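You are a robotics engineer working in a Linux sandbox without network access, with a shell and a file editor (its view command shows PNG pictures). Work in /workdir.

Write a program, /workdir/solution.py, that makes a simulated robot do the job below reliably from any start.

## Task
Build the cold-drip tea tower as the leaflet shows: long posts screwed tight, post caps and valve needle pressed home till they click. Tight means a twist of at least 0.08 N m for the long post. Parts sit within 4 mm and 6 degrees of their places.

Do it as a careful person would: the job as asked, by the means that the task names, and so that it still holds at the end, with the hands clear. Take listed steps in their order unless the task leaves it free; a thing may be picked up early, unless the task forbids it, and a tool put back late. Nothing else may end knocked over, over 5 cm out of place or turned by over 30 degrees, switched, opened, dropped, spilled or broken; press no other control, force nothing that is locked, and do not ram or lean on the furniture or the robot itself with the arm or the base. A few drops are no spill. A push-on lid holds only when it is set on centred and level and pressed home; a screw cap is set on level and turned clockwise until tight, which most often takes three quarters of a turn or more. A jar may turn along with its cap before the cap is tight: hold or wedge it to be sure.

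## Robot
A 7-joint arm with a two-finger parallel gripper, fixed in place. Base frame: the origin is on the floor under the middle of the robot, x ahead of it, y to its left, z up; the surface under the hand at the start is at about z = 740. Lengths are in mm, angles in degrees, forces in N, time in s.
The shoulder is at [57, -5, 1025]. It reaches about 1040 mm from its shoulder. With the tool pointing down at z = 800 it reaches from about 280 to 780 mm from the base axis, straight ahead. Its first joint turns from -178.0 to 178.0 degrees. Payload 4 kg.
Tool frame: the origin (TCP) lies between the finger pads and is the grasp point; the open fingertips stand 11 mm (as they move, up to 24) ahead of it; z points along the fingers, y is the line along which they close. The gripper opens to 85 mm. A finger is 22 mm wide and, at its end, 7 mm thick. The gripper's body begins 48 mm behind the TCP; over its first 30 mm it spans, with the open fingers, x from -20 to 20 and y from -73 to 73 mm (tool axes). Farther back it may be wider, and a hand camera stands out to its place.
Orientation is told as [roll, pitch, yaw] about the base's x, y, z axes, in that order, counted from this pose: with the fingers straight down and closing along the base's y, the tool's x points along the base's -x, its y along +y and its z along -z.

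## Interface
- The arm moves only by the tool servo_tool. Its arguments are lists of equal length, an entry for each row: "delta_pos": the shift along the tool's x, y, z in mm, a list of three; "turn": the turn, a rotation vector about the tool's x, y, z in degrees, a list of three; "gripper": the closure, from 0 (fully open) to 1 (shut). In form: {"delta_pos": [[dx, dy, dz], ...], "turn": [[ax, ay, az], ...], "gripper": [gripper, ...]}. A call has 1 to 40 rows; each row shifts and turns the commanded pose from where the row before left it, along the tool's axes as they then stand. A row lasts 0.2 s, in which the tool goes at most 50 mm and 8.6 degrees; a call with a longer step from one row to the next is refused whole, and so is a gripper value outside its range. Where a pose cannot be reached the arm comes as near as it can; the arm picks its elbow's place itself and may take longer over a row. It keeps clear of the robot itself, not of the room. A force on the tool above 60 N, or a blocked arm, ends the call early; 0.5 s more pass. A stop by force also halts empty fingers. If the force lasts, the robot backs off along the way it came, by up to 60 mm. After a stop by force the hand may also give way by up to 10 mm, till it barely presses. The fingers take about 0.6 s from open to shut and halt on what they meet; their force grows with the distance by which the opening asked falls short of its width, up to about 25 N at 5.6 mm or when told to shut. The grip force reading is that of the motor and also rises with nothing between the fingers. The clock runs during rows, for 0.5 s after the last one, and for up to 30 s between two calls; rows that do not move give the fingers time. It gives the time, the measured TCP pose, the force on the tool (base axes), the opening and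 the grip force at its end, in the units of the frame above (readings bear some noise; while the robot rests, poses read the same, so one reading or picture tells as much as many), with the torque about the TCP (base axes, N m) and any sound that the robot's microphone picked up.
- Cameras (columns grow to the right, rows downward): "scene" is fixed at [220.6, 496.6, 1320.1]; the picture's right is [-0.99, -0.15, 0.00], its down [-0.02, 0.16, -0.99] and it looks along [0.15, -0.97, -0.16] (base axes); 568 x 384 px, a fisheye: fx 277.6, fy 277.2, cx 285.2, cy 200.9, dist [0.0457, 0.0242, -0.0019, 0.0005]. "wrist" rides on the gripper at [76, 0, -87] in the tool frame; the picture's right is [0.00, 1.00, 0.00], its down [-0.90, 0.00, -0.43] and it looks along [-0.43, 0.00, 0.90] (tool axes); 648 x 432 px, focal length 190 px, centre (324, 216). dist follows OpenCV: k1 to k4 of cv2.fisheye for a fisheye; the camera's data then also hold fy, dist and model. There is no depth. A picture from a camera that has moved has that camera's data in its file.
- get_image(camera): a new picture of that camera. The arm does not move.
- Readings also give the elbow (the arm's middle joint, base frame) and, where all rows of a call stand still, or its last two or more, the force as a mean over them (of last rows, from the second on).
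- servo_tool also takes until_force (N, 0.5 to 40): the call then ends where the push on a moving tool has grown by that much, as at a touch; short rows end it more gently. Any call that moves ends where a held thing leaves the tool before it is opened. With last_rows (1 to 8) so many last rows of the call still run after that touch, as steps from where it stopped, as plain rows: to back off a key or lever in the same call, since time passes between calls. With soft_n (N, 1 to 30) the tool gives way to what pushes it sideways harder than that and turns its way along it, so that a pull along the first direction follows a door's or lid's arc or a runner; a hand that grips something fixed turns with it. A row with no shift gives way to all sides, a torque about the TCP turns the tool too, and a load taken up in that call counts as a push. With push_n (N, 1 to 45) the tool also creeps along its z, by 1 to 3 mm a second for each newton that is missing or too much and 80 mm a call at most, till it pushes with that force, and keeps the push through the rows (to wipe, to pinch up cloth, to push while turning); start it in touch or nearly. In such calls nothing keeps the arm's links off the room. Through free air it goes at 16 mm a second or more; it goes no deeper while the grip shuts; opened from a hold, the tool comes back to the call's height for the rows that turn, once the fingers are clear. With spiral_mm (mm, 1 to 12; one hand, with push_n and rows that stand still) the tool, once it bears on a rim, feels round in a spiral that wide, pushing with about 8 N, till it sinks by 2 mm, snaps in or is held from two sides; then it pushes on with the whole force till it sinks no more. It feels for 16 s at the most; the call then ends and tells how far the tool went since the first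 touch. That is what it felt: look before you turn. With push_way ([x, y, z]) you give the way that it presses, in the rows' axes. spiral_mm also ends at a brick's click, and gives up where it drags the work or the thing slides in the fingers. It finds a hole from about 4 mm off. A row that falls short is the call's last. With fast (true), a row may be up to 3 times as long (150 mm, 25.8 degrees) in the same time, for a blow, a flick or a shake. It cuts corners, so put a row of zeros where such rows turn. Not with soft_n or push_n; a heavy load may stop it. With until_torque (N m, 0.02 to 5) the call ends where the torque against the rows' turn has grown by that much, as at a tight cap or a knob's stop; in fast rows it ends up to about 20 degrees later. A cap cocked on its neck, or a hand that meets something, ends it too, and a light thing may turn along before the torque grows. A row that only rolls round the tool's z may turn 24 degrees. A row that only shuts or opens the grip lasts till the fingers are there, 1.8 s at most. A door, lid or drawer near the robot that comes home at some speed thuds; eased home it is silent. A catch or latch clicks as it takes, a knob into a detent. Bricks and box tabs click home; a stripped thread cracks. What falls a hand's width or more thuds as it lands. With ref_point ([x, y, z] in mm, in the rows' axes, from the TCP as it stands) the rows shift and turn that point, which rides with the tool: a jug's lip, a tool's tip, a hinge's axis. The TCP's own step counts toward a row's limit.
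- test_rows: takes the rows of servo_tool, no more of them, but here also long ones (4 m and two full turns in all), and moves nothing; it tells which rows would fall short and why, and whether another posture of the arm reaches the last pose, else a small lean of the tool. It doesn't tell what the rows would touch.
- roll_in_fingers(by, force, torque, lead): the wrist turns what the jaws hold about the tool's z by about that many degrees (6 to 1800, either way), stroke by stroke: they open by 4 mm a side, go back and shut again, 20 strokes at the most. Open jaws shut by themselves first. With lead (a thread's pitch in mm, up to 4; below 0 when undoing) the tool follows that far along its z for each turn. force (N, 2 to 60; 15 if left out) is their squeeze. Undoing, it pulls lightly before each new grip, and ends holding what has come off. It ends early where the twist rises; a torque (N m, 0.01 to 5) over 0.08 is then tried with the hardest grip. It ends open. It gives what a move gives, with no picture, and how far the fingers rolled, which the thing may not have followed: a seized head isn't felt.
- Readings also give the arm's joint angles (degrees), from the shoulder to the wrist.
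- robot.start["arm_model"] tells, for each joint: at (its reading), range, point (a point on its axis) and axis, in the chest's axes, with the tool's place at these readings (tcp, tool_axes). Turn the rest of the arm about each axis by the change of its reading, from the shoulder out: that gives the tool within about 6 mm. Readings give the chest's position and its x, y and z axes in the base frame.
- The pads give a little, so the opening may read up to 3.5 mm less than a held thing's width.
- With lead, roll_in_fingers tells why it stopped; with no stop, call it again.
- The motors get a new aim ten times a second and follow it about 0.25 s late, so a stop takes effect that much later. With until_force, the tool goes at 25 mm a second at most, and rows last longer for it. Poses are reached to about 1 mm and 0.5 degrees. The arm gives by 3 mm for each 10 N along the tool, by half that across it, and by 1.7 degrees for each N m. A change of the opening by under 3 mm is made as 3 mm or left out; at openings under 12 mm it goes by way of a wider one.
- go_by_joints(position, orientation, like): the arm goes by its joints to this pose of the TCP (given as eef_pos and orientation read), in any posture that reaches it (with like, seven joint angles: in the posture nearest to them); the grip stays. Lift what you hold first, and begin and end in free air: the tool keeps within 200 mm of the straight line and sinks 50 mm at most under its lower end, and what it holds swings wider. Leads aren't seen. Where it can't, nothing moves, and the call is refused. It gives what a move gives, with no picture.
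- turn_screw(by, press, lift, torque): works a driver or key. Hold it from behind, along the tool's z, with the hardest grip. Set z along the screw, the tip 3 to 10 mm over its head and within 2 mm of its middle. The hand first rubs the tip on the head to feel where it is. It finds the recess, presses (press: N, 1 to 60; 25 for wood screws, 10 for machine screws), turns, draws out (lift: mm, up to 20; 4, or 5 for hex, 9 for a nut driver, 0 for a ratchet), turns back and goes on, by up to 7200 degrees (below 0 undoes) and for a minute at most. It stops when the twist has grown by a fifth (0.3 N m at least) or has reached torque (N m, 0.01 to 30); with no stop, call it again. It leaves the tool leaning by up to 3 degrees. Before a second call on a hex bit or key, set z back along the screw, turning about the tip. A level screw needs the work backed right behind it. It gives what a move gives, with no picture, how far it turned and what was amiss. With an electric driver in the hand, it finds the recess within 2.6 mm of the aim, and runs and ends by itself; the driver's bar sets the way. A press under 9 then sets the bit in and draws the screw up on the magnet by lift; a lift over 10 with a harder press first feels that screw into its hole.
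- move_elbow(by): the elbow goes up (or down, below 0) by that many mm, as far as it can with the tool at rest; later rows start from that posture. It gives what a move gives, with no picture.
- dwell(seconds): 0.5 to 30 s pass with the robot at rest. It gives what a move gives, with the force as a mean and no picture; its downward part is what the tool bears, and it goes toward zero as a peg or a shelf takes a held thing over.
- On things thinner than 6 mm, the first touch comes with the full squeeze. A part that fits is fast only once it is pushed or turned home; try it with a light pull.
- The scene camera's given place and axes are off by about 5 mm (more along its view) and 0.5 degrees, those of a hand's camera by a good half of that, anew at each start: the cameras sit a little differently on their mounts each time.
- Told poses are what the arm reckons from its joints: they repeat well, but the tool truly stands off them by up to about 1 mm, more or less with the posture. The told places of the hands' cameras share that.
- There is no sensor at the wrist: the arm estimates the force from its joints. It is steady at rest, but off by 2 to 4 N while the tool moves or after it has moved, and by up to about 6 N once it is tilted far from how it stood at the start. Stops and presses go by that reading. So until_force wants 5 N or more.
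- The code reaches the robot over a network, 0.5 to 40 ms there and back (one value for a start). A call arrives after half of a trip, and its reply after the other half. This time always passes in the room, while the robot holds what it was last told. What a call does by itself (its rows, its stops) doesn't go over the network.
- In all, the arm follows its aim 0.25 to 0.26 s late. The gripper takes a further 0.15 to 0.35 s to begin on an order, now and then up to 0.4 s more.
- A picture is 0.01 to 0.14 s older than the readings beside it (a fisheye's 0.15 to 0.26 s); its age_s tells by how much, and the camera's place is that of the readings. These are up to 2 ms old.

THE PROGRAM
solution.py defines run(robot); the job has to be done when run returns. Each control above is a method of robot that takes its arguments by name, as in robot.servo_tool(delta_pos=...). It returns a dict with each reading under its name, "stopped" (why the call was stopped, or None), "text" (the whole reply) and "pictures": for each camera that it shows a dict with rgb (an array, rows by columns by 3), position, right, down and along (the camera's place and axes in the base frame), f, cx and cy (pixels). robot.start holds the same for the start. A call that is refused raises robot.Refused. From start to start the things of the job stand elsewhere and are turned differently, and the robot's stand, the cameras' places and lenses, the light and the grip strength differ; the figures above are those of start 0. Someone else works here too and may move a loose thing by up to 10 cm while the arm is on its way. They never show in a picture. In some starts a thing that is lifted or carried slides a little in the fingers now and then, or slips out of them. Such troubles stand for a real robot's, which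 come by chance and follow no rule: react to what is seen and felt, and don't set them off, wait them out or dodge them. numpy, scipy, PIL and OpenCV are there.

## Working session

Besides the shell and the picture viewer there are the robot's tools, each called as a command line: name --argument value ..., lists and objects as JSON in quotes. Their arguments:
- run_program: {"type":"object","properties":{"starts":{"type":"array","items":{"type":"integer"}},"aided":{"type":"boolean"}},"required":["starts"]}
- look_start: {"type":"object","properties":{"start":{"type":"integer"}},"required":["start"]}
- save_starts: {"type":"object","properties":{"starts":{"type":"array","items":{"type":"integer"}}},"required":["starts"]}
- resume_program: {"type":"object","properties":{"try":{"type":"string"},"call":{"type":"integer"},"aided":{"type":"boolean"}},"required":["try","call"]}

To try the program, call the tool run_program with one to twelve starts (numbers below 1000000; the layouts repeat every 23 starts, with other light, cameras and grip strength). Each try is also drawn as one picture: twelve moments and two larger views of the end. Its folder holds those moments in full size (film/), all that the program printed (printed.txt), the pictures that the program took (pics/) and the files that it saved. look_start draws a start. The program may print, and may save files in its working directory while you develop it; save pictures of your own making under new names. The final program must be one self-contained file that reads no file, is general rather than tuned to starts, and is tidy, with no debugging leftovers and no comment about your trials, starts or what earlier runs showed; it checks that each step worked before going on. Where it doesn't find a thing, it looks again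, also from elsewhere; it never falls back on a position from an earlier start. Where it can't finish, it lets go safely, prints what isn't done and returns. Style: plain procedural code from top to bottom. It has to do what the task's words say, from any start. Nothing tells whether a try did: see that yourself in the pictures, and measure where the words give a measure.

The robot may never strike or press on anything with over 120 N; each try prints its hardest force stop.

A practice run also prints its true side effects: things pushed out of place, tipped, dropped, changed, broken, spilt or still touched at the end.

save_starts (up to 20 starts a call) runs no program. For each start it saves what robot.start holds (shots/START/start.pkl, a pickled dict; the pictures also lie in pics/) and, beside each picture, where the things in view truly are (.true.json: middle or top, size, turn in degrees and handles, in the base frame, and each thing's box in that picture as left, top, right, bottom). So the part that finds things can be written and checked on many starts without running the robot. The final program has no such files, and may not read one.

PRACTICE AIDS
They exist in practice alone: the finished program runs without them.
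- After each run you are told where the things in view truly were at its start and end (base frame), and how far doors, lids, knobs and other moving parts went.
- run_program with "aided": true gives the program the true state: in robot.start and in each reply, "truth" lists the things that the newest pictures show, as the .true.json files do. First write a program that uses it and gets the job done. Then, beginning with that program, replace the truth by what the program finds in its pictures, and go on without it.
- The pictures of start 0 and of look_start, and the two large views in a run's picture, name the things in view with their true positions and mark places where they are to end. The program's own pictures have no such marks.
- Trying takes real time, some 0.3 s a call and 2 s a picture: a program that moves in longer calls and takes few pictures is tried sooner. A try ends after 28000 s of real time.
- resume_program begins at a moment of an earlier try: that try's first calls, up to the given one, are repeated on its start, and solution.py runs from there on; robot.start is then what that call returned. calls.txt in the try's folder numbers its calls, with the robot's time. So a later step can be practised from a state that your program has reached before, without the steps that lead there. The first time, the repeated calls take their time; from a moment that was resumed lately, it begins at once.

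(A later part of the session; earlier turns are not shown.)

```bash
cd /workdir && cat src/f_plan.py src/h_run.py
```

```text
# ---------------------------------------------------------------- choosing a grip

# How high over its foot the fingertips take a part, and how wide it is there.
GRIPS = {'long post': (99.5, 16), 'short post': (36, 16), 'needle': (95, 8), 'cap': (3, 19), 'carafe': (64, 48),
         'leaf glass': (56.5, 59.4), 'water glass': (62, 59.4), 'funnel': (3, 54), 'spreader': (8.8, 57),
         'lid': (7.5, 60), 'filter': (59.5, 8), 'ice grid': (52, 15), 'ring': (2.5, 54)}
RING_WALL = 50.7
MOST_LEAN = 73.0
# The wrist's preferred turn changes with each setback in a step, so that a new attempt comes from another side.
LIKED_TURNS = (0, 0, 70, -70, 35, -35, 105, -105)


def hold_of(name, tilt, lowest=None, bite=np.inf):
    """The part's pose in the tool's frame when the fingers take it at a tilt to its axis.

    The fingertips come down to the lowest height over its foot and go past its axis by no more than the bite.
    """
    slant = min(abs(tilt), 180 - abs(tilt))
    sine, cosine = np.sin(np.radians(slant)), np.cos(np.radians(slant))
    past = min(min(0.25 * slant, 7) * cosine + 5 * (slant >= 70), bite - 11 * cosine)
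    tips = [np.sign(tilt) * past, 0, (GRIPS[name][0] if lowest is None else lowest) + 11 * sine]
    return np.linalg.inv(pose_of(tips, DOWN @ turn_by([0, tilt, 0])) @ pose_of(-finger_reach(GRIPS[name][1]) * UP))


@cache
def holds_of(name, fallen):
    """The ways to hold a part, each with its tilt and with a cost that tells how poor a grip it is.

    A ring is taken by its wall between two holes. A fallen part may be taken anywhere along its width.
    """
    if name == 'ring':
        return [(hold_of(name, tilt) @ standing(0, 0, 0, side) @ standing(0, RING_WALL, 0, aside), 0, 0.5 * abs(tilt) + 0.1 * abs(aside))
                for tilt in (0, 12, -12) for aside in (0, 30, -30) for side in (0, 180)]
    if not fallen:
        return [(hold_of(name, side * tilt), tilt, 0) for tilt in (0, 10, 20, 32, 45, 56) for side in (1, -1)[:1 + (tilt > 0)]]
    width, reach = GRIPS[name][1], finger_reach(GRIPS[name][1])
    band = np.concatenate([np.arange(piece.z0, piece.z1, 0.5) for piece in SHAPES[name] if abs(piece.r0 + piece.r1 - width) < 0.8])
    holds = []
    for tilt in (0, 15, 30, 45, 56, 66, 78, 90, 104, 114, 124, 135, 150, 165, 180):
        top = height_of(name) - 2 - 22 * np.sin(np.radians(tilt))
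        for lowest in (GRIPS[name][0], *np.arange(top, band[0] - 10, -max(6, len(band) / 10))):
            for bite, side in itertools.product({np.inf, width / 2 - 1.5 if width < 20 else np.inf}, (1, -1)):
                hold = hold_of(name, side * tilt, lowest, bite)
                x, _, z = carried(hold, np.outer(band, UP)).T
                touched = band[(abs(x) < 11) & (z < reach) & (z > reach - 38)]
                if len(touched) >= 9 and (tilt <= 90 or lowest != GRIPS[name][0]):
                    lever = abs(touched.mean() - shape_points(name)[:, 2].mean())
                    holds.append((hold, tilt, max(0, 10 - len(touched) / 2) + 0.08 * lever))
    return holds


def rough_holds(pose):
    """A cap is about as high as wide, so it can be shifted in any grip round its middle."""
    middle = middle_of('cap', pose)
    tools = [pose_of(middle, facing(middle, turn, tilt)) @ pose_of([aside, 0, 7 - 0.15 * abs(tilt) - finger_reach(19)])
             for turn in range(-135, 136, 15) for tilt, aside in ((0, 0), (0, 4), (0, -4), (15, 0), (-15, 0), (30, 0), (-30, 0))]
    holds = [np.linalg.inv(tool) @ pose for tool in tools]
    return [(hold, 180 - lean_of(hold), 6) for hold in holds]


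def best_stance(name, pose, hold, opening, rise, things, ample=20.0, margin=0.5):
    """The turn about the part's axis at which the hand has most room and reach, all the way up by the rise.

    Gives a merit, which is about 20 with ample room and minus infinity where no turn will do, and the turn.
    """
    spins = np.arange(0, 360, 120 if name == 'ring' else 5)
    tools = np.array([pose @ standing(0, 0, 0, spin) @ np.linalg.inv(hold) for spin in spins])
    turns = arm_for(tools).joints[:, 6]
    leans = np.array([180 - lean_of(tool) for tool in tools])
    merit = np.where((abs(turns) <= 150 - 0.2 * leans) & (leans < MOST_LEAN) & (abs(tools[:, 2, 1]) < 0.3), 20.0, -np.inf)
    points, closed = hand_points(opening), hand_points(GRIPS[name][1])
    itself = SimpleNamespace(name=name, pose=pose)
    bearers = [thing for thing in things if distance_to(thing, carried(pose, shape_points(name))).min() < 1.5]
    others = [thing for thing in things if not any(thing is bearer for bearer in bearers)]
    for lift in np.linspace(0, rise, 5):
        left = np.flatnonzero(merit > -np.inf)
        if not len(left):
            return -np.inf, 0
        lifted = pose_of([0, 0, lift]) @ tools[left]
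        spare, free = arm_for(lifted).spare, room(lifted, points, others, ample)
        fits = (spare > 0) & (free > margin + 2) & (room(lifted, points, bearers + [itself], 1.0) > margin)
        if lift == 0:
            fits &= room(lifted, closed, bearers, 1.0) > margin
        merit[left] = np.where(fits, np.minimum(merit[left], np.minimum(20 * free / ample, 11 + 0.4 * spare)), -np.inf)
    merit -= 0.025 * abs(turns - LIKED_TURNS[state.setbacks]) + 60 * abs(tools[:, 2, 1])
    return merit.max(), spins[merit.argmax()]


def top_of(name, pose):
    return carried(pose, shape_points(name))[:, 2].max()


def rise_over(name, pose, hold):
    """How far the hand must go up from its grip for the fingertips to stand well over the part and its neighbours."""
    tips = carried(pose, np.linalg.inv(hold)[:3, 3])[2] - 26
    return max(top_of(name, pose) + 15, safe_height()) - tips


def plan_take(name, pose, hold, things):
    best = SimpleNamespace(merit=-np.inf)
    for play, cost, enough in ((18, 0, 99), (9, 4, 12), (4.5, 9, -99)):
        if best.merit < enough:
            opening, rise = min(85, GRIPS[name][1] + play), rise_over(name, pose, hold)
            merit, spin = best_stance(name, pose, hold, opening, rise, things)
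            if merit - cost > best.merit:
                best = SimpleNamespace(merit=merit - cost, hold=hold, spin=spin, opening=opening, rise=rise)
    return best


def plan_leave(name, pose, hold, over, things, margin=0.5):
    return best_stance(name, pose, hold, GRIPS[name][1] + 8, max(over, rise_over(name, pose, hold)), things, 8.0, margin)


def plan_carry(name, pose, seat, over, things, takes=None):
    """The best grip that suits both the part's place and its seat, or None; takes keeps what is known of the place."""
    best, takes = SimpleNamespace(merit=-np.inf), {} if takes is None else takes
    holds = holds_of(name, lean_of(pose) > 15) + (rough_holds(pose) if name == 'cap' and abs(lean_of(seat) - lean_of(pose)) < 12 < lean_of(pose) else [])
    leans = [max(abs(tilt - lean_of(pose)), abs(tilt - lean_of(seat))) for _, tilt, _ in holds]
    for cost, k in sorted((0.45 * lean + holds[k][2], k) for k, lean in enumerate(leans) if lean < MOST_LEAN):
        if best.merit > 16 - cost:
            break
        if k not in takes:
            takes[k] = plan_take(name, pose, holds[k][0], things)
        if takes[k].merit - cost > best.merit:
            free = min(takes[k].merit, plan_leave(name, seat, holds[k][0], over, things)[0])
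            if free - cost > best.merit:
                best = SimpleNamespace(**{**vars(takes[k]), 'room': free, 'merit': free - cost})
    return best if best.merit > -np.inf else None


# ---------------------------------------------------------------- the job

def step_of(name, bearer, height, depth, over=0, left=0, place=None):
    """A step of the leaflet. The part's foot ends at the height over the table and passes its seat's rim
    at the depth over that; over is how high it comes in, and left what remains to be screwed or pressed."""
    return SimpleNamespace(name=name, bearer=bearer, height=height, depth=depth, over=over or depth + 16, left=left, place=place,
                           hidden=name in ('ring', 'spreader', 'lid', *SPOUTED))


STEPS = ([step_of('long post', 'base', 24, 11, left=3, place=k) for k in range(3)]
         + [step_of('carafe', 'base', 24, 5), step_of('funnel', 'carafe', 95, 7), step_of('ring', 'long post', 158, 28),
            step_of('leaf glass', 'ring', 118.3, 45, over=75), step_of('filter', 'leaf glass', 133, 57),
            step_of('spreader', 'leaf glass', 183.3, 7, over=38)]
         + [step_of('short post', 'long post', 173, 13, place=k) for k in range(3)]
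         + [step_of('ring', 'short post', 239, 25)]
         + [step_of('cap', 'short post', 254, 10, left=5, place=k) for k in range(3)]
         + [step_of('water glass', 'ring', 216, 29, over=66), step_of('needle', 'water glass', 219, 11, over=103, left=5),
            step_of('ice grid', 'water glass', 258, 79), step_of('lid', 'water glass', 303, 22, over=45)])


def lift_off(part, way):
    note('  way', AX(part.pose), 'merit', way.merit, 'open', way.opening, 'tilt', lean_of(DOWN4 @ way.hold), 'terms', arm_terms(grip_on(part, way)))
    take_hold(part, way)
    move_by([0, 0, 12], 6.0)
    move_by([0, 0, way.rise - 12])
    if part.name in RACKED:
        measure_in_hand(look())


def free_spots(part, tilt):
    """Poses for the part at a tilt on open stretches of the table within easy reach, the best first."""
    near, far, right, _ = state.area
    places = plane(np.arange(near + 40, far, 20.0), np.arange(right + 90, 480, 20.0), TABLE + 10).reshape(-1, 3)
    own = [*middle_of(part.name, part.pose)[:2], TABLE + 10]
    places = np.r_[places, [own]]
    radius = np.linalg.norm((places - SHOULDER)[:, :2], axis=1)
    handy = (radius > 300) & (radius < 690) & (np.linalg.norm((places - state.base.pose[:3, 3])[:, :2], axis=1) > 170)
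    places, radius, spots = places[handy], radius[handy], []
    for turn in range(0, 360, 30) if tilt else [0]:
        headings = np.radians(bearing(places.T) + turn)
        along = np.linspace(-0.5, 0.5, 5)[:, None, None] * height_of(part.name) * np.sin(np.radians(tilt))
        axes = places + along * np.c_[np.cos(headings), np.sin(headings), 0 * headings]
        gaps = [distance_to(thing, axes + z * UP) for thing in obstacles_but(part, state.fixtures[0]) for z in (0, 130)]
        gap = np.min(gaps + [axes[..., 0] - near], (0, 1)) - radius_of(part.name)
        merit = np.where(gap > 14, np.minimum(gap, 90) - 0.08 * abs(radius - 480) - 0.1 * abs(turn - 180), -np.inf)
        merit += 100 * (places == own).all(1) * (tilt == 0)
        for _ in range(5 if tilt else 14):
            k = merit.argmax()
            if merit[k] > -np.inf:
                spots.append((merit[k], resting(part.name, *places[k, :2], tilt, np.degrees(headings[k]) if tilt else yaw_of(part.pose))))
                merit[np.linalg.norm(places - places[k], axis=1) < 55] = -np.inf
    return [spot for _, spot in sorted(spots, key=lambda pair: -pair[0])]


def halts_of(part):
    """The tilts at which a part may be put down on its way. A disc that is left steeply on its edge tips upright."""
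    if part.name in DISCS:
        return 0, 72
    if part.name in RACKED + SPOUTED and lean_of(part.pose) > 45:
        return [tilt for tilt in RESTS[part.name] if 0 < tilt < 110]
    return [tilt for tilt in RESTS[part.name] if tilt < 110]


def leads_on(name, spot, step, later):
    """Tells whether a part that is left at the spot can go on to its seat, or at least be stood up."""
    upright = resting(name, *middle_of(name, spot)[:2], 0, 0)
    onward = plan_carry(name, upright if name in DISCS else spot, planned_seat(step), step.over, later)
    if not onward and lean_of(spot) > 45 and name in ('filter', 'ice grid', 'carafe', 'cap'):
        onward = plan_carry(name, spot, upright, 20, later)
    return bool(onward and onward.room > 8)


def put_aside(part, tilts, suits=lambda spot: True):
    """Moves a part to an open spot that suits, at the first of the tilts that can be reached. Tells whether it did."""
    takes, options = {}, []
    for tilt in tilts:
        for spot in free_spots(part, tilt):
            way = abs(spot - part.pose).max() > 5 and plan_carry(part.name, part.pose, spot, 20, obstacles_but(part), takes)
            if way and suits(spot):
                options.append((way, spot))
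                if way.merit > 6 or len(options) > 4:
                    break
        if options:
            way, spot = max(options, key=lambda option: option[0].merit)
            note('ASIDE', part.name, AX(part.pose), AX(spot), lean_of(spot), 'room', way.room)
            lift_off(part, way)
            set_down(spot)
            return True
    return False


def put_ready(part, step, later):
    """Moves a part to where it can go on to its seat when the later things stand. Tells whether it did."""
    return put_aside(part, halts_of(part), lambda spot: leads_on(part.name, spot, step, later))


def bring_into_open(part):
    return put_aside(part, [min(RESTS[part.name], key=lambda tilt: abs(tilt - lean_of(part.pose)))])


def make_room_round(part):
    """Moves away the nearest loose neighbour of a part. Tells whether it did."""
    points = carried(part.pose, shape_points(part.name))
    loose = [thing for thing in state.things if not thing.built and thing is not part and distance_to(thing, points).min() < 70]
    return any(bring_into_open(thing) for thing in sorted(loose, key=lambda thing: distance_to(thing, points).min()))


def clear_the_way():
    """Moves aside the loose parts that could not be taken to their seats when their turn comes."""
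    ahead = STEPS[state.done:]
    for k, step in enumerate(ahead):
        if step.place in (None, 2) and step.name not in RACKED:
            for part in [thing for thing in state.things if thing.name == step.name and not thing.built]:
                later = [thing for thing in obstacles_but(part) if thing.name not in KIT or thing.built or thing.name in [s.name for s in ahead[k:]]]
                later += [SimpleNamespace(name=s.name, pose=planned_seat(s)) for s in ahead[:k]]
                way = plan_carry(part.name, part.pose, planned_seat(step), step.over, later)
                if (not way or way.room < 5) and put_ready(part, step, later) and missing():
                    return


def fetch(step):
    """Picks up the handiest part for the step; one that lies awkwardly is first put down in a better way."""
    parts, options = [part for part in state.things if part.name == step.name and not part.built], []
    for part in sorted(parts, key=lambda part: lean_of(part.pose)):
        way = plan_carry(part.name, part.pose, seat_of(step), step.over, obstacles_but(part))
        if way:
            options.append((part, way))
            if way.merit > 12:
                break
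    if options:
        part, way = max(options, key=lambda option: option[1].merit)
        if step.hidden:
            sight_seat(step, part, way.hold)
        lift_off(part, way)
    elif not any(put_ready(part, step, obstacles_but(part)) or bring_into_open(part) or make_room_round(part) for part in parts):
        for part in parts:
            forget(part)
        raise Trouble(f'the {step.name} is out of reach')


def put_back():
    """Sets the held part down where it was taken, or else on a free spot."""
    part = state.held
    measure_in_hand(look(), True)
    spots = [spot for tilt in halts_of(part) for spot in free_spots(part, tilt)]
    near_tower = np.linalg.norm((part.pose - state.base.pose)[:2, 3]) < 90
    for above, spot in itertools.product((0, 10), [part.pose] * (not near_tower) + spots):
        if plan_leave(part.name, shifted(spot, above * UP), state.in_hand, 30, obstacles_but(), margin=-1.5)[0] > -np.inf:
            return set_down(spot)
    raise Trouble(f'there is no place to put the {part.name} down')


def screw_in(step):
    """Screws the held post tight; for that it has to be held by its shaft and from straight above."""
    part = state.held
    if lean_of(state.tool) < 178 or state.opening < 12:
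        draw_back(release())
        part.pose = shifted(seat_of(step), [0, 0, step.left])
        way = plan_take(part.name, part.pose, hold_of(part.name, 0), obstacles_but(part))
        if way.merit == -np.inf:
            raise Trouble('the hand has no room to turn the post')
        take_hold(part, way)
    state.held, part.pose = None, seat_of(step)
    screw_tight()
    draw_back(part)


def press_home(part, clicks):
    """Presses the held cap or needle till one more click is heard, if need be with the fingertips."""
    press(16, 32)
    draw_back(release())
    for force in (36, 40):
        if state.clicks == clicks:
            press_with_fingertips(part, force)
    if state.clicks == clicks:
        raise Trouble(f'the {part.name} did not click')


def do_step(step):
    if state.held:
        put_back()
    for _ in range(4):
        if missing():
            find_again(step.name, seat_of(step))
        if not state.held:
            clear_the_way()
        if not state.held and not missing():
            fetch(step)
    part, clicks = state.held, state.clicks
    if not part:
        raise Trouble(f'the {step.name} cannot be taken')
    set_in(step)
    if step.name == 'long post':
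        screw_in(step)
    elif step.left:
        press_home(part, clicks)
    else:
        if step.name not in SNUG:
            centre_in_seat(step)
        draw_back(release())
    check_seated(part, step)


def build(robot):
    """Does the steps in their order; after a setback the step is begun anew."""
    while state.done < len(STEPS):
        if not state.setbacks: checkpoint(); note('STEP', state.done, STEPS[state.done].name)  # dev
        try:
            do_step(STEPS[state.done])
            state.done, state.setbacks = state.done + 1, 0
        except (Trouble, robot.Refused) as trouble:
            print('Trouble:', trouble)
            if state.setbacks == len(LIKED_TURNS) - 1 or str(trouble).startswith('not found'):
                raise
            state.setbacks += 1


def stand_clear(robot):
    """Sets down whatever is still held, if need be right below, and lifts the hand clear of the work."""
    def lower_and_release():
        feel_to(shifted(state.tool, [0, 0, TABLE - state.tool[2, 3]]), 6, 5.0)
        draw_back(release())

    def lift_hand():
        terms = arm_terms(state.tool)
        move(tools_from(raised(terms, max(terms[2] + 30, 1000)))[0])

    for action in (put_back, lower_and_release, lift_hand):
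        try:
            if state.held or action is lift_hand:
                action()
        except (Trouble, robot.Refused) as trouble:
            print('Trouble:', trouble)


def run(robot):
    begin(robot)
    try:
        if not restore():  # dev
            straighten_arm()
            survey()
        build(robot)
    except Exception as trouble:
        note(__import__('traceback').format_exc())
        print('Stopped:', trouble)
        print('Not done:', ', '.join(step.name for step in STEPS[state.done:]))
    stand_clear(robot)
```

```bash
cd /workdir && grep -n "" runs/058_start139/log.txt | sed -n '1,400p' | grep -v "^.*guess" | cut -c1-220 | tail -70
```

```text
21:[76]     SLID
22:[76]   tower [-0.21  0.28  0.33  0.08  0.02  0.16] 0.86
23:[78]   held [-0.07  0.   -0.02  0.03  0.02  0.  ] 0.58 free [-0.26 -0.    0.12  0.03  0.09  0.  ] 0.58
24:[78]   tower [ 0.17  0.    0.45  0.05  0.01 -0.04] 0.88
25:[81]     at 14 [-0.13 -0.27  0.09 -0.15  0.04 -0.13]
26:[84]     short 5.3 [0.76 0.76] [1.5, -0.1, 0.2] [-0.12, 0.05, 0.12]
27:[87]   held [-0.13  0.04  0.05 -0.04 -0.33 -0.  ] 0.55 free [-0.27  0.04  0.18 -0.06 -0.41 -0.  ] 0.56
28:[87]   tower [-0.69  0.23  0.49  0.04  0.06  0.48] 0.86
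29:[90]     at 14 [ 0.77  0.31 -0.15  0.03 -0.1  -0.08]
30:[93]     short 5.65 [0.96 0.79] [1.0, -0.2, 0.9] [0.04, 0.26, 0.06]
31:[96]   held [-0.07 -0.    0.13 -0.06 -0.39 -0.  ] 0.54 free [-0.28  0.01  0.33 -0.08 -0.52 -0.  ] 0.58
32:[96]   tower [-0.36  0.26  0.44  0.04  0.05  0.45] 0.86
33:[99]     at 14 [-0.5   0.05  0.01 -0.11  0.27 -0.04]
34:[101]     short 5.55 [0.4  0.37] [-0.9, 0.2, 0.6] [-0.01, -0.05, 0.0]
35:[104]   held [ 0.05 -0.01  0.27 -0.09 -0.62 -0.  ] 0.54 free [-0.15 -0.    0.4  -0.1  -1.02 -0.  ] 0.57
36:[104]   tower [-0.4   0.12  0.63  0.03  0.06  0.24] 0.86
37:[107]     at 14 [ 0.41  0.39  1.02  0.07 -0.08  0.25]
38:[110]     short 5.33 [1.1  1.16] [1.0, 0.1, 1.4] [0.02, 0.0, -0.07]
39:[113]   held [ 0.01 -0.02  0.02  0.   -0.01  0.  ] 0.22 free [ 0.04  0.04  2.98  0.03 -0.28  0.  ] 0.23
40:[113]   tower [ 0.12 -0.06 -0.17  0.01 -0.   -0.07] 0.11
41:[114]     STOP stopped in row 5: the held thing left the tool; the commanded pose is now the measured one
42:[114] PRINT Trouble: the long post slipped out of the fingers
43:[116]   elbow [-41.9   96.68  17.95] [-22.48  60.16   6.63] [-16.8, 25.8, -49.1, 90.8, 20.0, 72.4, 116.1] [-5.8, 21.7, -31.4, 90.7, 11.6, 70.9, 123.9]
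45:[132] found again [('long post', array([483., 106., 848.]), 0, 164, 0.59)]
46:[132]   way [473.08 471.49 746.    -0.    -0.  ] merit 18.72 open 34 tilt 0.0 terms [ 48.78 626.85 870.   -38.78  -0.    -0.  ]
47:[135]   hover [-0.23  0.01  0.  ] 0.81
48:[138]   close [ 0.04  0.06 -0.  ] 0.82 off [-0.15  0.27  0.66 -0.11 -0.18 -0.03]
49:[139]   width 15.6
50:[139]   in hand [-0.28  0.    0.6  -0.   -0.1  -0.  ]
51:[142]   held [-0.02  0.18  0.09 -0.09 -0.21 -0.  ] 0.76 free [-0.06  0.18  0.19 -0.12 -0.32 -0.  ] 0.75
52:[144]   held [ 0.71 -0.36  0.48  0.01  0.18 -0.  ] 0.74 free [ 0.08 -0.39  1.69  0.02  0.56  0.  ] 0.75
53:[144]   tower [ 0.39  0.18 -0.12 -0.01  0.01  0.32] 0.09
54:[152] tower found [533.51  63.48 740.    -0.     0.    49.69] [563.11  30.2  740.    -0.     0.    31.16]
55:[152] tower turned [533.51  63.48 740.    -0.     0.    49.16]
56:[153]     STOP stopped in row 33: the force on the tool passed its limit at 84 N (the readings are from after the stop); the commanded pose is now the measured one
57:[153] PRINT Trouble: the arm was stopped: stopped in row 33: the force on the tool passed its limit at 84 N (the readings are from after the stop); the commanded pose is now the measured one
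58:[154]   held [-0.52  0.6  -0.43 -0.13  0.   -0.  ] 0.43 free [-0.27  0.41 -8.12  0.06 -2.45  0.  ] 0.56
59:[154]     SLID
60:[154] PRINT Trouble: there is no place to put the long post down
61:[155]   held [-0.03  0.06 -0.    0.01 -0.02  0.  ] 0.56 free [-0.26 -0.23 -3.22  0.17 -4.13  0.  ] 0.68
62:[155]     SLID
63:[155] PRINT Trouble: there is no place to put the long post down
64:[156]   held [-0.06 -0.05 -0.01  0.05 -0.06  0.  ] 0.73 free [-0.07 -0.05 -0.07  0.07 -0.16  0.  ] 0.74
65:[156] PRINT Trouble: there is no place to put the long post down
66:[157]   held [-0.01 -0.02  0.    0.03 -0.01  0.  ] 0.75 free [-0.06 -0.02  0.07  0.04 -0.    0.  ] 0.74
67:[157] PRINT Trouble: there is no place to put the long post down
68:[158]   held [-0.02  0.01  0.01  0.01 -0.02  0.  ] 0.74 free [-0.06  0.01  0.05  0.01 -0.04  0.  ] 0.75
69:[158] PRINT Trouble: there is no place to put the long post down
70:[159]   held [-0.   -0.    0.01  0.01 -0.01  0.  ] 0.74 free [-0.06 -0.    0.1   0.01  0.    0.  ] 0.74
71:[159] PRINT Trouble: there is no place to put the long post down
72:[159] Traceback (most recent call last):
73:  File "solution.py", line 2137, in run
74:    build(robot)
75:    ~~~~~^^^^^^^
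76:  File "solution.py", line 2104, in build
77:    do_step(STEPS[state.done])
78:    ~~~~~~~^^^^^^^^^^^^^^^^^^^
79:  File "solution.py", line 2076, in do_step
80:    put_back()
81:    ~~~~~~~~^^
82:  File "solution.py", line 2045, in put_back
83:    raise Trouble(f'there is no place to put the {part.name} down')
84:<run_path>.Trouble: there is no place to put the long post down
85:
86:[159] PRINT Stopped: there is no place to put the long post down
87:[159] PRINT Not done: long post, long post, long post, carafe, funnel, ring, leaf glass, filter, spreader, short post, short post, short post, ring, cap, cap, cap, water glass, needle, ice grid, lid
88:[160]   held [-0.    0.01  0.01 -0.01  0.   -0.  ] 0.74 free [-0.06  0.02  0.14 -0.    0.06 -0.  ] 0.75
89:[160] PRINT Trouble: there is no place to put the long post down
90:[163]     SOUND heard: thud
91:[165] PRINT END done 0 cpu 55 time 288.1 MB 377
```

```bash
cd /workdir && ls runs/058_start139 runs/058_start139/film runs/058_start139/pics | head -80; sed -n 1,20p runs/058_start139/log.txt | cut -c1-260; cat runs/058_start139/printed.txt | tail -20 | cut -c1-200
```

```text
runs/058_start139:
calls.txt
ck_00.pkl
drops.pkl
film
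film.png
log.txt
moves.txt
pics
printed.txt
solution.py
truth.pkl

runs/058_start139/film:
00_0s.png
01_22s.png
02_33s.png
03_71s.png
04_98s.png
05_119s.png
06_134s.png
07_158s.png
08_177s.png
09_211s.png
10_245s.png
11_288s.png

runs/058_start139/pics:
000_scene.json
000_scene.png
000_wrist.json
000_wrist.png
006_wrist.json
006_wrist.png
008_wrist.json
008_wrist.png
011_wrist.json
011_wrist.png
013_wrist.json
013_wrist.png
015_wrist.json
015_wrist.png
018_wrist.json
018_wrist.png
020_wrist.json
020_wrist.png
022_wrist.json
022_wrist.png
025_wrist.json
025_wrist.png
027_wrist.json
027_wrist.png
029_wrist.json
029_wrist.png
032_wrist.json
032_wrist.png
034_wrist.json
034_wrist.png
036_wrist.json
036_wrist.png
039_wrist.json
039_wrist.png
042_wrist.json
042_wrist.png
044_wrist.json
044_wrist.png
047_wrist.json
047_wrist.png
049_wrist.json
049_wrist.png
053_wrist.json
053_wrist.png
057_wrist.json
057_wrist.png
066_wrist.json
066_wrist.png
081_wrist.json
081_wrist.png
084_wrist.json
084_wrist.png
[41] mount [-0.    0.84 -8.31  0.03  0.    0.   -0.02]
[41] mount [ 1.63  1.11 -6.44  0.05  0.03  0.02 -0.93] area (np.float64(328.0), np.float64(1018.0), np.float64(-574.0), 700) base [564.6   29.31 740.    -0.     0.    29.88]
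[41] parts [('water glass', 0.52)] {}
[41] STEP 0 long post
[41] ASIDE water glass [ 652.34 -432.73  769.7     0.75  -57.29] [ 397.79 -409.97  769.7   -11.93   56.04] 90.0 room 15.43
[41]   way [ 652.34 -432.73  769.7     0.75  -57.29] merit 4.59 open 77.4 tilt 114.0 terms [-38.67 759.33 784.51 129.41 -18.54 -15.24]
[44]   hover [0.16 0.02 0.  ] 0.62
[47]   close [-0.15 -0.66  0.  ] 0.43 off [ 1.02 -0.42 -0.62 -0.1  -0.02  0.3 ]
[49]   width 58.5
[49]   in hand [0.22 0.   0.34 0.   0.1  0.  ]
[54]   held [ 0.31 -0.17  0.82 -0.01  0.69 -0.  ] 0.46 free [ 0.79 -0.12  1.3   0.01 -0.12  0.  ] 0.46
[58]     at 6.0 [-0.05 -0.46  0.2   0.08 -0.34 -0.09]
[60]     short -0.7 [ 0.05 -0.66] [0.7, 0.2, 1.8] [-0.14, 0.02, 0.03]
[63]   way [571.55 454.49 746.    -0.     0.  ] merit 12.56 open 34 tilt 10.0 terms [ 41.74 683.17 871.54 -51.74  -7.85  -6.19]
[66]   hover [-0.13  0.21 -0.  ] 0.61
[69]   close [ 0.16 -0.08 -0.  ] 0.77 off [ 0.35 -1.12 -0.41 -0.18 -0.08  0.19]
[71]   width 16.0
[71]   in hand [-0.31  0.   -0.07  0.   -0.3   0.  ]
[74]   held [ 0.1  -0.14  0.03  0.16  0.15  0.  ] 0.54 free [-0.31 -0.12  9.27  0.23 -0.77  0.  ] 0.59
[76]   held [-0.02 -0.06 -0.04  0.04  0.05  0.  ] 0.44 free [-0.15 -0.03  9.58  0.06 -0.74  0.  ] 0.59
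Trouble: the long post slipped out of the fingers
Trouble: the arm was stopped: stopped in row 33: the force on the tool passed its limit at 84 N (the readings are from after the stop); the commanded pose is now the measured one
Trouble: there is no place to put the long post down
Trouble: there is no place to put the long post down
Trouble: there is no place to put the long post down
Trouble: there is no place to put the long post down
Trouble: there is no place to put the long post down
Trouble: there is no place to put the long post down
Stopped: there is no place to put the long post down
Not done: long post, long post, long post, carafe, funnel, ring, leaf glass, filter, spreader, short post, short post, short post, ring, cap, cap, cap, water glass, needle, ice grid, lid
Trouble: there is no place to put the long post down
END done 0 cpu 55 time 288.1 MB 377
```

```bash
cd /workdir && cat src/e_look.py; cat dev/off.py; cat dev/z_dev.py
```

```text
# ---------------------------------------------------------------- looking round

def look_over(point, turn=0.0, tilt=0.0, low=False):
    """A picture with the tool at the point, or as near to it as the arm has room; None where it has none."""
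    wish = arm_terms(pose_of(point, facing(point, turn, tilt)))
    changes = np.array([(side, out, up, 0, 0, lean) for side in (0, 8, -8, 16) for out in (0, -50, 50, -100, 100, -180)
                        for up in (0, 50, 100, 160, 230) for lean in (0, -15, -30)])
    changes = changes[np.argsort(np.linalg.norm(changes * [9, 1, 0.7, 0, 0, 3], axis=1))]
    tools, points = tools_from(wish + changes), np.r_[riding_points(), hand_points(85, 14.0)]
    for tool in tools[arm_for(tools).spare > 0]:
        if room(tool[None], points, obstacles_but() + state.maybe_there)[0] >= 26 and (low or carried(tool, points)[:, 2].min() > safe_height() - 2):
            travel(tool, 85 if not state.held and state.opening < 80 else None)
            return look()
    return None


def taken(views):
    views = [view for view in views if view]
    if not views:
        raise Trouble('there is no room to look from')
    return views


def look_down(x, y, tilt=0.0, z=960.0):
    return look_over([x, y, z], -bearing([x, y]), tilt)


def sweep():
    """Pictures of the whole table, in three rows."""
    right = state.area[2] + 185
    rows = ((390, 0, np.linspace(right, 280, 4)), (490, 14, np.linspace(500, right + 40, 5)), (650, 22, np.linspace(right + 20, 260, 4)))
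    return taken(look_down(x, y, tilt) for x, tilt, ys in rows for y in ys)


def mark_edges(views):
    """Takes the table's far and right edges for walls, since the room's walls may stand right behind them."""
    near, far, right = table_edges(views)
    state.area = (near, far, right, 700)
    state.fixtures[1:] = [box('wall', pose_of([600, right - 505, 1000]), [2000, 500, 1000]),
                          box('wall', pose_of([far + 505, 0, 1000]), [500, 2000, 1000])]


def area_round(point, reach):
    near, far, right, left = state.area
    return max(near, point[0] - reach), min(far, point[0] + reach), max(right, point[1] - reach), min(left, point[1] + reach)


def look_round(point, out=45.0, over=120.0, low=False):
    """Pictures of a place from four sides; the hand may go down among the parts only if it is told to stay low."""
    height = max(point[2] + over, 0 if low else safe_height() + 18)
    turns = np.array([-135, -45, 45, 135]) * (1 if arm_terms(state.tool)[3] < 0 else -1)
    return taken(look_over([*(point + out * facing(point, turn)[:, 0])[:2], height], turn, low=low) for turn in turns)


def find_missing(views, area, hints=()):
    """Looks for the parts that have no known place; whatever might be one gets a closer look from all sides."""
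    guesses = find_parts(views, {name: count + 2 for name, count in missing().items()}, area, state.things, 0.13, hints)
    for guess in guesses:
        if guess.name in missing():
            middle = middle_of(guess.name, guess.pose)
            views = look_round(middle)
            record(guess, views)  # dev
            state.things += find_parts(views, missing(), area_round(middle, 110), state.things, 0.42, [guess.pose])


def find_everywhere():
    """Goes over the table, and once more from other places, till no part is missing."""
    near, _, right, _ = state.area
    if missing():
        find_missing(sweep(), state.area)
    for x in (near + 150, near + 400):
        for y in np.linspace(right + 150, 450, 4):
            if missing():
                find_missing(look_round(np.array([x, y, TABLE]), 70, 200), area_round([x, y], 230))
    if missing():
        raise Trouble('not found: ' + ', '.join(missing()))


def survey():
    """Finds the table's edges, the camera's true mount, all parts and whatever else is in the way."""
    views = taken([look_down(390, -200, 14), look_down(560, -200, 22)])
    state.table_hue = table_hue(views[0])
    mark_edges(views)
    views += sweep()
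    mark_edges(views)
    wooden = find_parts(views, {'base': 1, 'ring': 2}, state.area, least=0.15)
    if not wooden:
        raise Trouble('not found: base, ring')
    calibrate(views, [(part.name, part.pose) for part in wooden], 0.01)
    state.things = find_parts(views, {'base': 1, 'ring': 2}, state.area)
    state.fixtures += find_leaflets(views, *state.area[:3])
    state.things += find_parts(views, missing(), state.area, state.things)
    if 'base' in missing():
        find_everywhere()
    base = state.base = next(thing for thing in state.things if thing.name == 'base')
    close = look_round(base.pose[:3, 3], 0)
    note('mount', state.mount)
    base.pose = calibrate(close + nearest_views(views, base.pose[:3, 3], 4), [('base', base.pose)], 3.0)[0]
    note('mount', state.mount, 'area', state.area, 'base', P6(base.pose))
    base.built = True
    for view in views:
        correct_camera(view)
    for thing in state.things:
        if not thing.built:
            thing.pose, _ = settle(nearest_views(views, middle_of(thing.name, thing.pose), 4), thing.name, thing.pose, 6)
    note('parts', [(thing.name, round(float(thing.likeness), 2)) for thing in state.things if thing.likeness < 0.6], missing())
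    if missing():
        find_missing(views, state.area)
        find_everywhere()
    state.fixtures += find_other_things(views, state.area)
    state.first_views = [without_parts(view, state.things) for view in views]


def covers_near(point, reach=260.0):
    """The parts round a point that one cannot see through."""
    covers = [(thing.name, thing.pose) for thing in state.things if thing is not state.held
              and thing.name not in GLASSES and np.linalg.norm((thing.pose[:3, 3] - point)[:2]) < reach]
    return covers + ([(state.held.name, state.tool @ state.in_hand)] if state.held else [])


def covers_of(thing):
    return [cover for cover in covers_near(thing.pose[:3, 3], 200) if cover[1] is not thing.pose]


def tell_ends_apart(needle):
    """A lying needle shows only from close by which end is its pointed tip."""
    views = look_round(middle_of('needle', needle.pose), -40, 45, low=True)
    pose, _ = fit(views, 'needle', needle.pose, [2, 2, 1, 1, 1, 1], pose_of(middle_of('needle', needle.pose)))
    note('  ends', AX(pose), ends_match(views, 'needle', pose) - ends_match(views, 'needle', flipped('needle', pose)))
    record(SimpleNamespace(name='needle', pose=pose, likeness=-1), views)  # dev
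    if ends_match(views, 'needle', flipped('needle', pose)) > ends_match(views, 'needle', pose):
        needle.pose = flipped('needle', needle.pose)


def find_again(name, seat):
    """Looks for the parts that are no longer where they were: first round that place, then everywhere.

    The part that is due may have dropped into its seat, so the hand keeps clear of that.
    """
    state.maybe_there = [SimpleNamespace(name=name, pose=seat)] * (name in missing())
    count = len(state.things)
    below = np.array([*state.last_seen[:2, 3], TABLE])
    find_missing(look_round(below, 70, 200), area_round(below, 260), [state.last_seen, seat])
    find_everywhere()
    state.maybe_there = []
    for part in state.things[count:]:
        if part.name == 'needle' and lean_of(part.pose) > 15:
            tell_ends_apart(part)
    note('found again', [(thing.name, middle_of(thing.name, thing.pose).round(), round(lean_of(thing.pose)), round(heading_of(thing.pose)), round(float(thing.likeness), 2)) for thing in state.things[count:]])


def shows(score, least):
    """Tells whether a look's score is good enough. A shadow or glare may keep it low, so less will do after setbacks."""
    return score > least * np.interp(state.setbacks, [1, 4], [1, 0.5])


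def gone_from(view, point):
    """The loose parts round a point that the picture should show and does not."""
    gone = []
    for thing in state.things:
        if not thing.built and thing is not state.held and np.linalg.norm((thing.pose[:3, 3] - point)[:2]) < 200:
            covers = covers_of(thing)
            if in_sight(view, carried(thing.pose, body_points(thing.name)), covers, 15).mean() > 0.8:
                alike = settle([view], thing.name, thing.pose, 3, covers)[1]
                if alike < 0.45: note('  faint', thing.name, alike)  # dev
                if not shows(alike, 0.25):
                    gone.append(thing)
    return gone
# offline helpers
import sys,glob,json,os,pickle
sys.path.insert(0,'/workdir/dev')
import geo
for f in sorted(glob.glob('/workdir/src/[a-y]_*.py')): exec(compile(open(f).read(),f,'exec'),globals())
note=lambda *a:print(*a)
heard=lambda r:0
np.set_printoptions(precision=2,suppress=True,linewidth=170)
state.mount=np.zeros(7);state.first_views=[];state.maybe_there=[];state.setbacks=0
MOUNT=pose_of([76.35,0,-86.0],np.array([[0,1,0],[-.9026,0,-.4305],[-.4305,0,.9026]]).T)
def V(path,opening=85):
    c=geo.load(path);v=view_of(c,None,opening);v.tool=v.told@np.linalg.inv(MOUNT);v.path=path;return v
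def pics(run): return sorted(glob.glob(f'/workdir/runs/{run}/pics/*wrist.png'))
def overlay(v,parts,sc=4,pad=12,covers=(),box=None):
    O=[outline(v,n,p,covers) for n,p in parts];Q=[project(v,o[0]) for o in O]
    A=np.concatenate(Q+[np.zeros((0,2))])
    if box is not None: lo,hi=np.array(box[:2]),np.array(box[2:])
    elif len(A): lo=np.maximum(A.min(0)-pad,0).astype(int);hi=np.minimum(A.max(0)+pad,[648,432]).astype(int)
    else: lo,hi=np.array([0,0]),np.array([648,432])
    im=v.image[lo[1]:hi[1],lo[0]:hi[0],::-1];im=np.clip(255*(im/np.percentile(im,99.5))**.8,0,255).astype(np.uint8)
    if sc>20: sc=sc/max(im.shape[:2])
    im=cv2.resize(im,None,fx=sc,fy=sc,interpolation=cv2.INTER_CUBIC)
    for (P,N,_),q in zip(O,Q):
        if not len(P): continue
        d,w=nearest_edges(v,P,N,1)
        for p,dd,ww in zip(q,d,w): cv2.circle(im,tuple(np.round(((p-lo+.5)*sc-.5)*16).astype(int)),14,(0,255,0) if ww>.3 and abs(dd)<.7 else (0,0,255),-1,cv2.LINE_AA,4)
    return im
def sheet(ims,out,cols=4):
    rows=[]
    for k in range(0,len(ims),cols):
        r=ims[k:k+cols];h=max(i.shape[0] for i in r);rows.append(np.hstack([np.pad(i,((0,h-i.shape[0]+3),(0,3),(0,0))) for i in r]))
    w=max(r.shape[1] for r in rows);cv2.imwrite(out,np.vstack([np.pad(r,((0,0),(0,w-r.shape[1]),(0,0))) for r in rows]))
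def P6(p): return np.r_[p[:3,3],turn_of(p[:3,:3])]
def AX(p): return np.r_[p[:3,3],np.degrees(p[:2,2])]
def dims(views,name,pose,covers=(),wins=(2,1.5,1,1),free=np.array([3,3,0,0,0,1])):
    """per-rim dz, dr; poses: one pose, or a list with one for each view"""
    shape=SHAPES[name];out={}
    poses=pose if isinstance(pose,list) else [fit(views,name,pose,free,covers=covers)[0]]*len(views)
    for v,pose in zip(views,poses):
        P,N,_=outline(v,name,pose,covers,spacing=1.0)
        if not len(P): continue
        L=carried(np.linalg.inv(pose),P);d,w=nearest_edges(v,P,N,wins[0]);J=pixel_rates(v,P,N,pose)
        for i in range(len(P)):
            key=None
            for s in shape:
                o=L[i,:2]-s.at;r=np.linalg.norm(o)
                for z,rr in ((s.z0,s.r0),(s.z1,s.r1),(s.z0,s.bore),(s.z1,s.bore)):
                    if rr and abs(r-rr)<1e-3 and abs(L[i,2]-z)<1e-3: key=('rim',z,rr);oo=o/r
                if key is None and s.r0 and s.z0<L[i,2]<s.z1 and abs(r-np.interp(L[i,2],[s.z0,s.z1],[s.r0,s.r1]))<1e-3: key=('limb',s.z0,s.r0);oo=o/r
            out.setdefault(key,[]).append([J[i,2],J[i,:2]@oo,d[i],w[i]])
    print(name,P6(poses[0]))
    for k in sorted(out):
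        a=np.array(out[k]);x=np.zeros(2)
        for it in range(8):
            W=a[:,3]/(1+((a[:,2]-a[:,:2]@x)/.35)**2);H=(a[:,:2].T*W)@a[:,:2]+np.eye(2)*.3
            x=np.linalg.solve(H,(a[:,:2].T*W)@a[:,2])
        print('  ',k,'n',len(a),'good %.2f'%W.mean(),'z %.2f r %.2f'%(k[1]+x[0],k[2]+x[1]),'sd',np.sqrt(np.diag(np.linalg.inv(H)))*.7)
    return poses[0]
NAMES={'tower base':'base','shelf ring':'ring','glass carafe':'carafe','carafe funnel':'funnel','short leaf glass':'leaf glass','tall water glass':'water glass','stemmed leaf filter':'filter','drip spreader':'spreader','ice grid':'ice grid','wooden lid':'lid','post cap':'cap','long post':'long post','short post':'short post','glass holder':'holder'}
def truth_of(run):
    t=pickle.load(open(f'/workdir/runs/{run}/truth.pkl','rb'))+json.load(open(f'/workdir/shots/{int(run.split("start")[1])%23}/pics/000_wrist.true.json'))['things']+json.load(open(f'/workdir/shots/{int(run.split("start")[1])%23}/pics/000_scene.true.json'))['things']
    out=[]
    for x in t:
        n=NAMES.get(x['name'])
        if n and not any(o.name==n and np.linalg.norm(o.c-x['centre'])<5 for o in out):
            out.append(SimpleNamespace(name=n,c=np.array(x['centre']),tilt=x['tilt'],yaw=x['yaw'],pose=standing(*x['centre'][:2],x['foot_top_z'][0],x['yaw'])))
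    return out
SURVEYS=[os.path.basename(r) for r in sorted(glob.glob('/workdir/runs/014_*')) if os.path.exists(r+'/truth.pkl')]
def CK(run,step):
    c,d=pickle.load(open(glob.glob(f'/workdir/runs/{run}*/ck_{step:02d}.pkl')[0],'rb'));vars(state).update(d);state.base=next(t for t in state.things if t.name=='base');return c
def PV(run,call,opening=85):
    f=[p for p in sorted(glob.glob(f'/workdir/runs/{run}*/pics/*wrist.png')) if int(os.path.basename(p).split('_')[0])>=call]
    return V(min(f,key=lambda p:int(os.path.basename(p).split('_')[0])),opening)
def TR(run,call,name=None):
    T=pickle.load(open(glob.glob(f'/workdir/runs/{run}*/truth.pkl')[0],'rb'));t=min(T,key=lambda a:abs(a[0]-call))[1]
    return [(x['name'],x['centre'],x['tilt'],x['yaw'],x['foot_top_z']) for x in t if name is None or name in x['name']]
def raw(v,box,sc=4):
    im=v.image[box[1]:box[3],box[0]:box[2],::-1];im=np.clip(255*(im/np.percentile(im,99.5))**.7,0,255).astype(np.uint8)
    return cv2.resize(im,None,fx=sc,fy=sc,interpolation=cv2.INTER_CUBIC)
def PV(run,call,opening=85):
    d=glob.glob(f'/workdir/runs/{run}*')[0]
    calls=[int(l.split()[0]) for l in open(d+'/calls.txt') if 'get_image' in l]
    f=sorted(glob.glob(d+'/pics/*wrist.png'),key=lambda p:int(os.path.basename(p).split('_')[0]))
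    n=min(len(f)-1,len(calls));f=f[-n:];calls=calls[-n:]
    return V(f[int(np.argmin(abs(np.array(calls)-call)))],opening)
import re
def calls(run,step):
    f=glob.glob(f'/workdir/runs/{run}*')[0];t=open(f+'/log.txt' if os.path.exists(f+'/log.txt') else f+'/printed.txt').read()
    t=t.split(f'STEP {step} ')[1].split('STEP')[0];out={}
    for c,k in re.findall(r'\[(\d+)\] +(\w+)',t): out.setdefault(k,[]).append(int(c))
    w=re.findall(r'way \[([^\]]*)\].*open ([\d.]+) tilt ([\d.]+)',t)[-1]
    return out,np.array(w[0].split(),float),float(w[1]),float(w[2])
def PV(run,call,opening=85):
    d=glob.glob(f'/workdir/runs/{run}*')[0]
    calls=[int(l.split()[0]) for l in open(d+'/calls.txt') if 'get_image' in l]
    f=sorted([p for p in glob.glob(d+'/pics/*.png') if not os.path.basename(p).startswith('000')],key=lambda p:int(os.path.basename(p).split('_')[0]))
    n=min(len(f),len(calls));f=f[-n:];calls=calls[-n:]
    return V(f[int(np.argmin(abs(np.array(calls)-call)))],opening)
def DROPS(prefix='027'):
    out=[]
    for d in sorted(glob.glob(f'/workdir/runs/{prefix}*/drops.pkl')):
        run=d.split('/')[-2];L,mount,hue,area=pickle.load(open(d,'rb'))
        files=sorted(glob.glob(f'/workdir/runs/{run}/pics/*wrist.png'));P=np.array([json.load(open(f[:-4]+'.json'))['position'] for f in files])
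        for x in L:
            x['files']=[files[np.linalg.norm(P-t[0][:3,3],axis=1).argmin()] for t in x['views']]
            x.update(run=run,mount=mount,hue=hue,area=area);out.append(SimpleNamespace(**x))
    return out
def USE(d):
    state.mount,state.table_hue,state.area,state.things,state.fixtures,state.held=d.mount,d.hue,d.area,list(d.things),[f for f in d.fixtures],None
    state.base=next(t for t in state.things if t.name=='base')
    return [V(f) for f in d.files]


import pickle, base64, zlib, time
np.set_printoptions(precision=2, suppress=True, linewidth=200)
DOWN4 = pose_of(rotation=DOWN)
CALLS = [0]
RESUME = None
def P6(p): return np.r_[p[:3,3],turn_of(p[:3,:3])]
def AX(p): return np.r_[p[:3,3],np.degrees(p[:2,2])]
def note(*a):
    with open('log.txt', 'a') as f: _print('[%d]' % CALLS[0], *[round(float(x), 2) if isinstance(x, (float, np.floating)) else x for x in a], file=f)
_print = print
def print(*a):
    note('PRINT', *a); _print(*a)
def heard(reply):
    if reply is getattr(state, 'last_heard', None): return
    state.last_heard = reply
    for l in reply.get('text', '').split('\n'):
        if 'sound' in l or 'heard' in l or 'click' in l or 'thud' in l: note('    SOUND', l[:200])
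    if reply.get('stopped') and 'as much as was asked' not in reply['stopped']: note('    STOP', reply['stopped'][:200])
class Counting:
    def __init__(s, r): s.r = r; s.start = r.start; s.Refused = r.Refused
    def __getattr__(s, n):
        f = getattr(s.r, n)
        def g(**k):
            CALLS[0] += 1
            forced = n == 'servo_tool' and sabotage(k)
            q = f(**k)
            if forced: q = dict(q, stopped='FORCED: the held thing left the tool')
            if n != 'get_image':
                with open('moves.txt', 'a') as m: _print(CALLS[0], n, len(k.get('turn', ())), q['time_s'], q['eef_pos'], q['orientation'], 'J', q['joint angles'], 'E', q['elbow'], 'F', q['wrist_force'], q['gripper_width'], q['stopped'],
                                                         [l for l in q['text'].split('\n') if 'short' in l or 'reach' in l], file=m)
            if 'truth' in q: TRUTH.append((CALLS[0], q['truth']))
            return q
        return g
TRUTH = []
DROP_RATE, DROP_SALT, DROP_STEPS = 0.0, 0, None
SAB = dict(step=-1, wait=None, count=0)
def sabotage(k):
    if not state.held or state.closure < 1 or 'until_force' in k: SAB['count'] = 0; return False
    if SAB['step'] != state.done:
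        rng = np.random.default_rng([int(state.base.pose[0, 3] // 7), state.done, DROP_SALT])
        armed = rng.random() < DROP_RATE and (DROP_STEPS is None or state.done in DROP_STEPS)
        SAB.update(step=state.done, wait=(2 if rng.random() < .92 else 3) if armed else None, rng=rng)
    SAB['count'] += 1
    n = len(k['gripper'])
    if SAB['wait'] is None or SAB['count'] < SAB['wait'] or n < 4: return False
    row = min(n - 2, SAB['rng'].integers(2, 6)) if SAB['wait'] == 2 else SAB['rng'].integers(1, max(2, n - 4))
    SAB['wait'] = None
    for key in ('delta_pos', 'turn'): k[key] = k[key][:row + 2] + [[0, 0, 0]] * 2
    k['gripper'] = [1.0 if i < row - 1 else max(0, 1 - (GRIPS[state.held.name][1] + 6) / 85) for i in range(len(k['turn']))]
    return True
RECORDS = []
def record(guess, views):
    RECORDS.append(dict(name=guess.name, at=pose_of(middle_of(guess.name, guess.pose)), guess=guess, views=[(v.told, v.told_f, v.centre, v.opening) for v in views], call=CALLS[0],
                        things=pickle.loads(pickle.dumps(state.things)), fixtures=list(state.fixtures), truth=[]))
    pickle.dump((RECORDS, state.mount, state.table_hue, state.area), open('drops.pkl', 'wb'))
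    note('  guess', guess.name, middle_of(guess.name, guess.pose).round(), round(lean_of(guess.pose)), guess.likeness)
def checkpoint():
    d = {k: v for k, v in vars(state).items() if k not in ('robot', 'reply', 'options', 'last_heard', 'tool', 'opening', 'first_views')}
    pickle.dump((CALLS[0], d), open('ck_%02d.pkl' % state.done, 'wb'))
def restore():
    if RESUME is None: return False
    CALLS[0], d = pickle.loads(zlib.decompress(base64.b64decode(RESUME)))
    vars(state).update(d)
    pass  # EXTRA
    return True
_run = run
def run(robot):
    t = time.process_time()
    try: _run(Counting(robot))
    finally:
        if TRUTH: pickle.dump(TRUTH, open('truth.pkl', 'wb'))
        print('END done', state.done, 'cpu %.0f' % (time.process_time() - t), 'time', state.reply['time_s'], 'MB', __import__('resource').getrusage(0).ru_maxrss // 1024)
```

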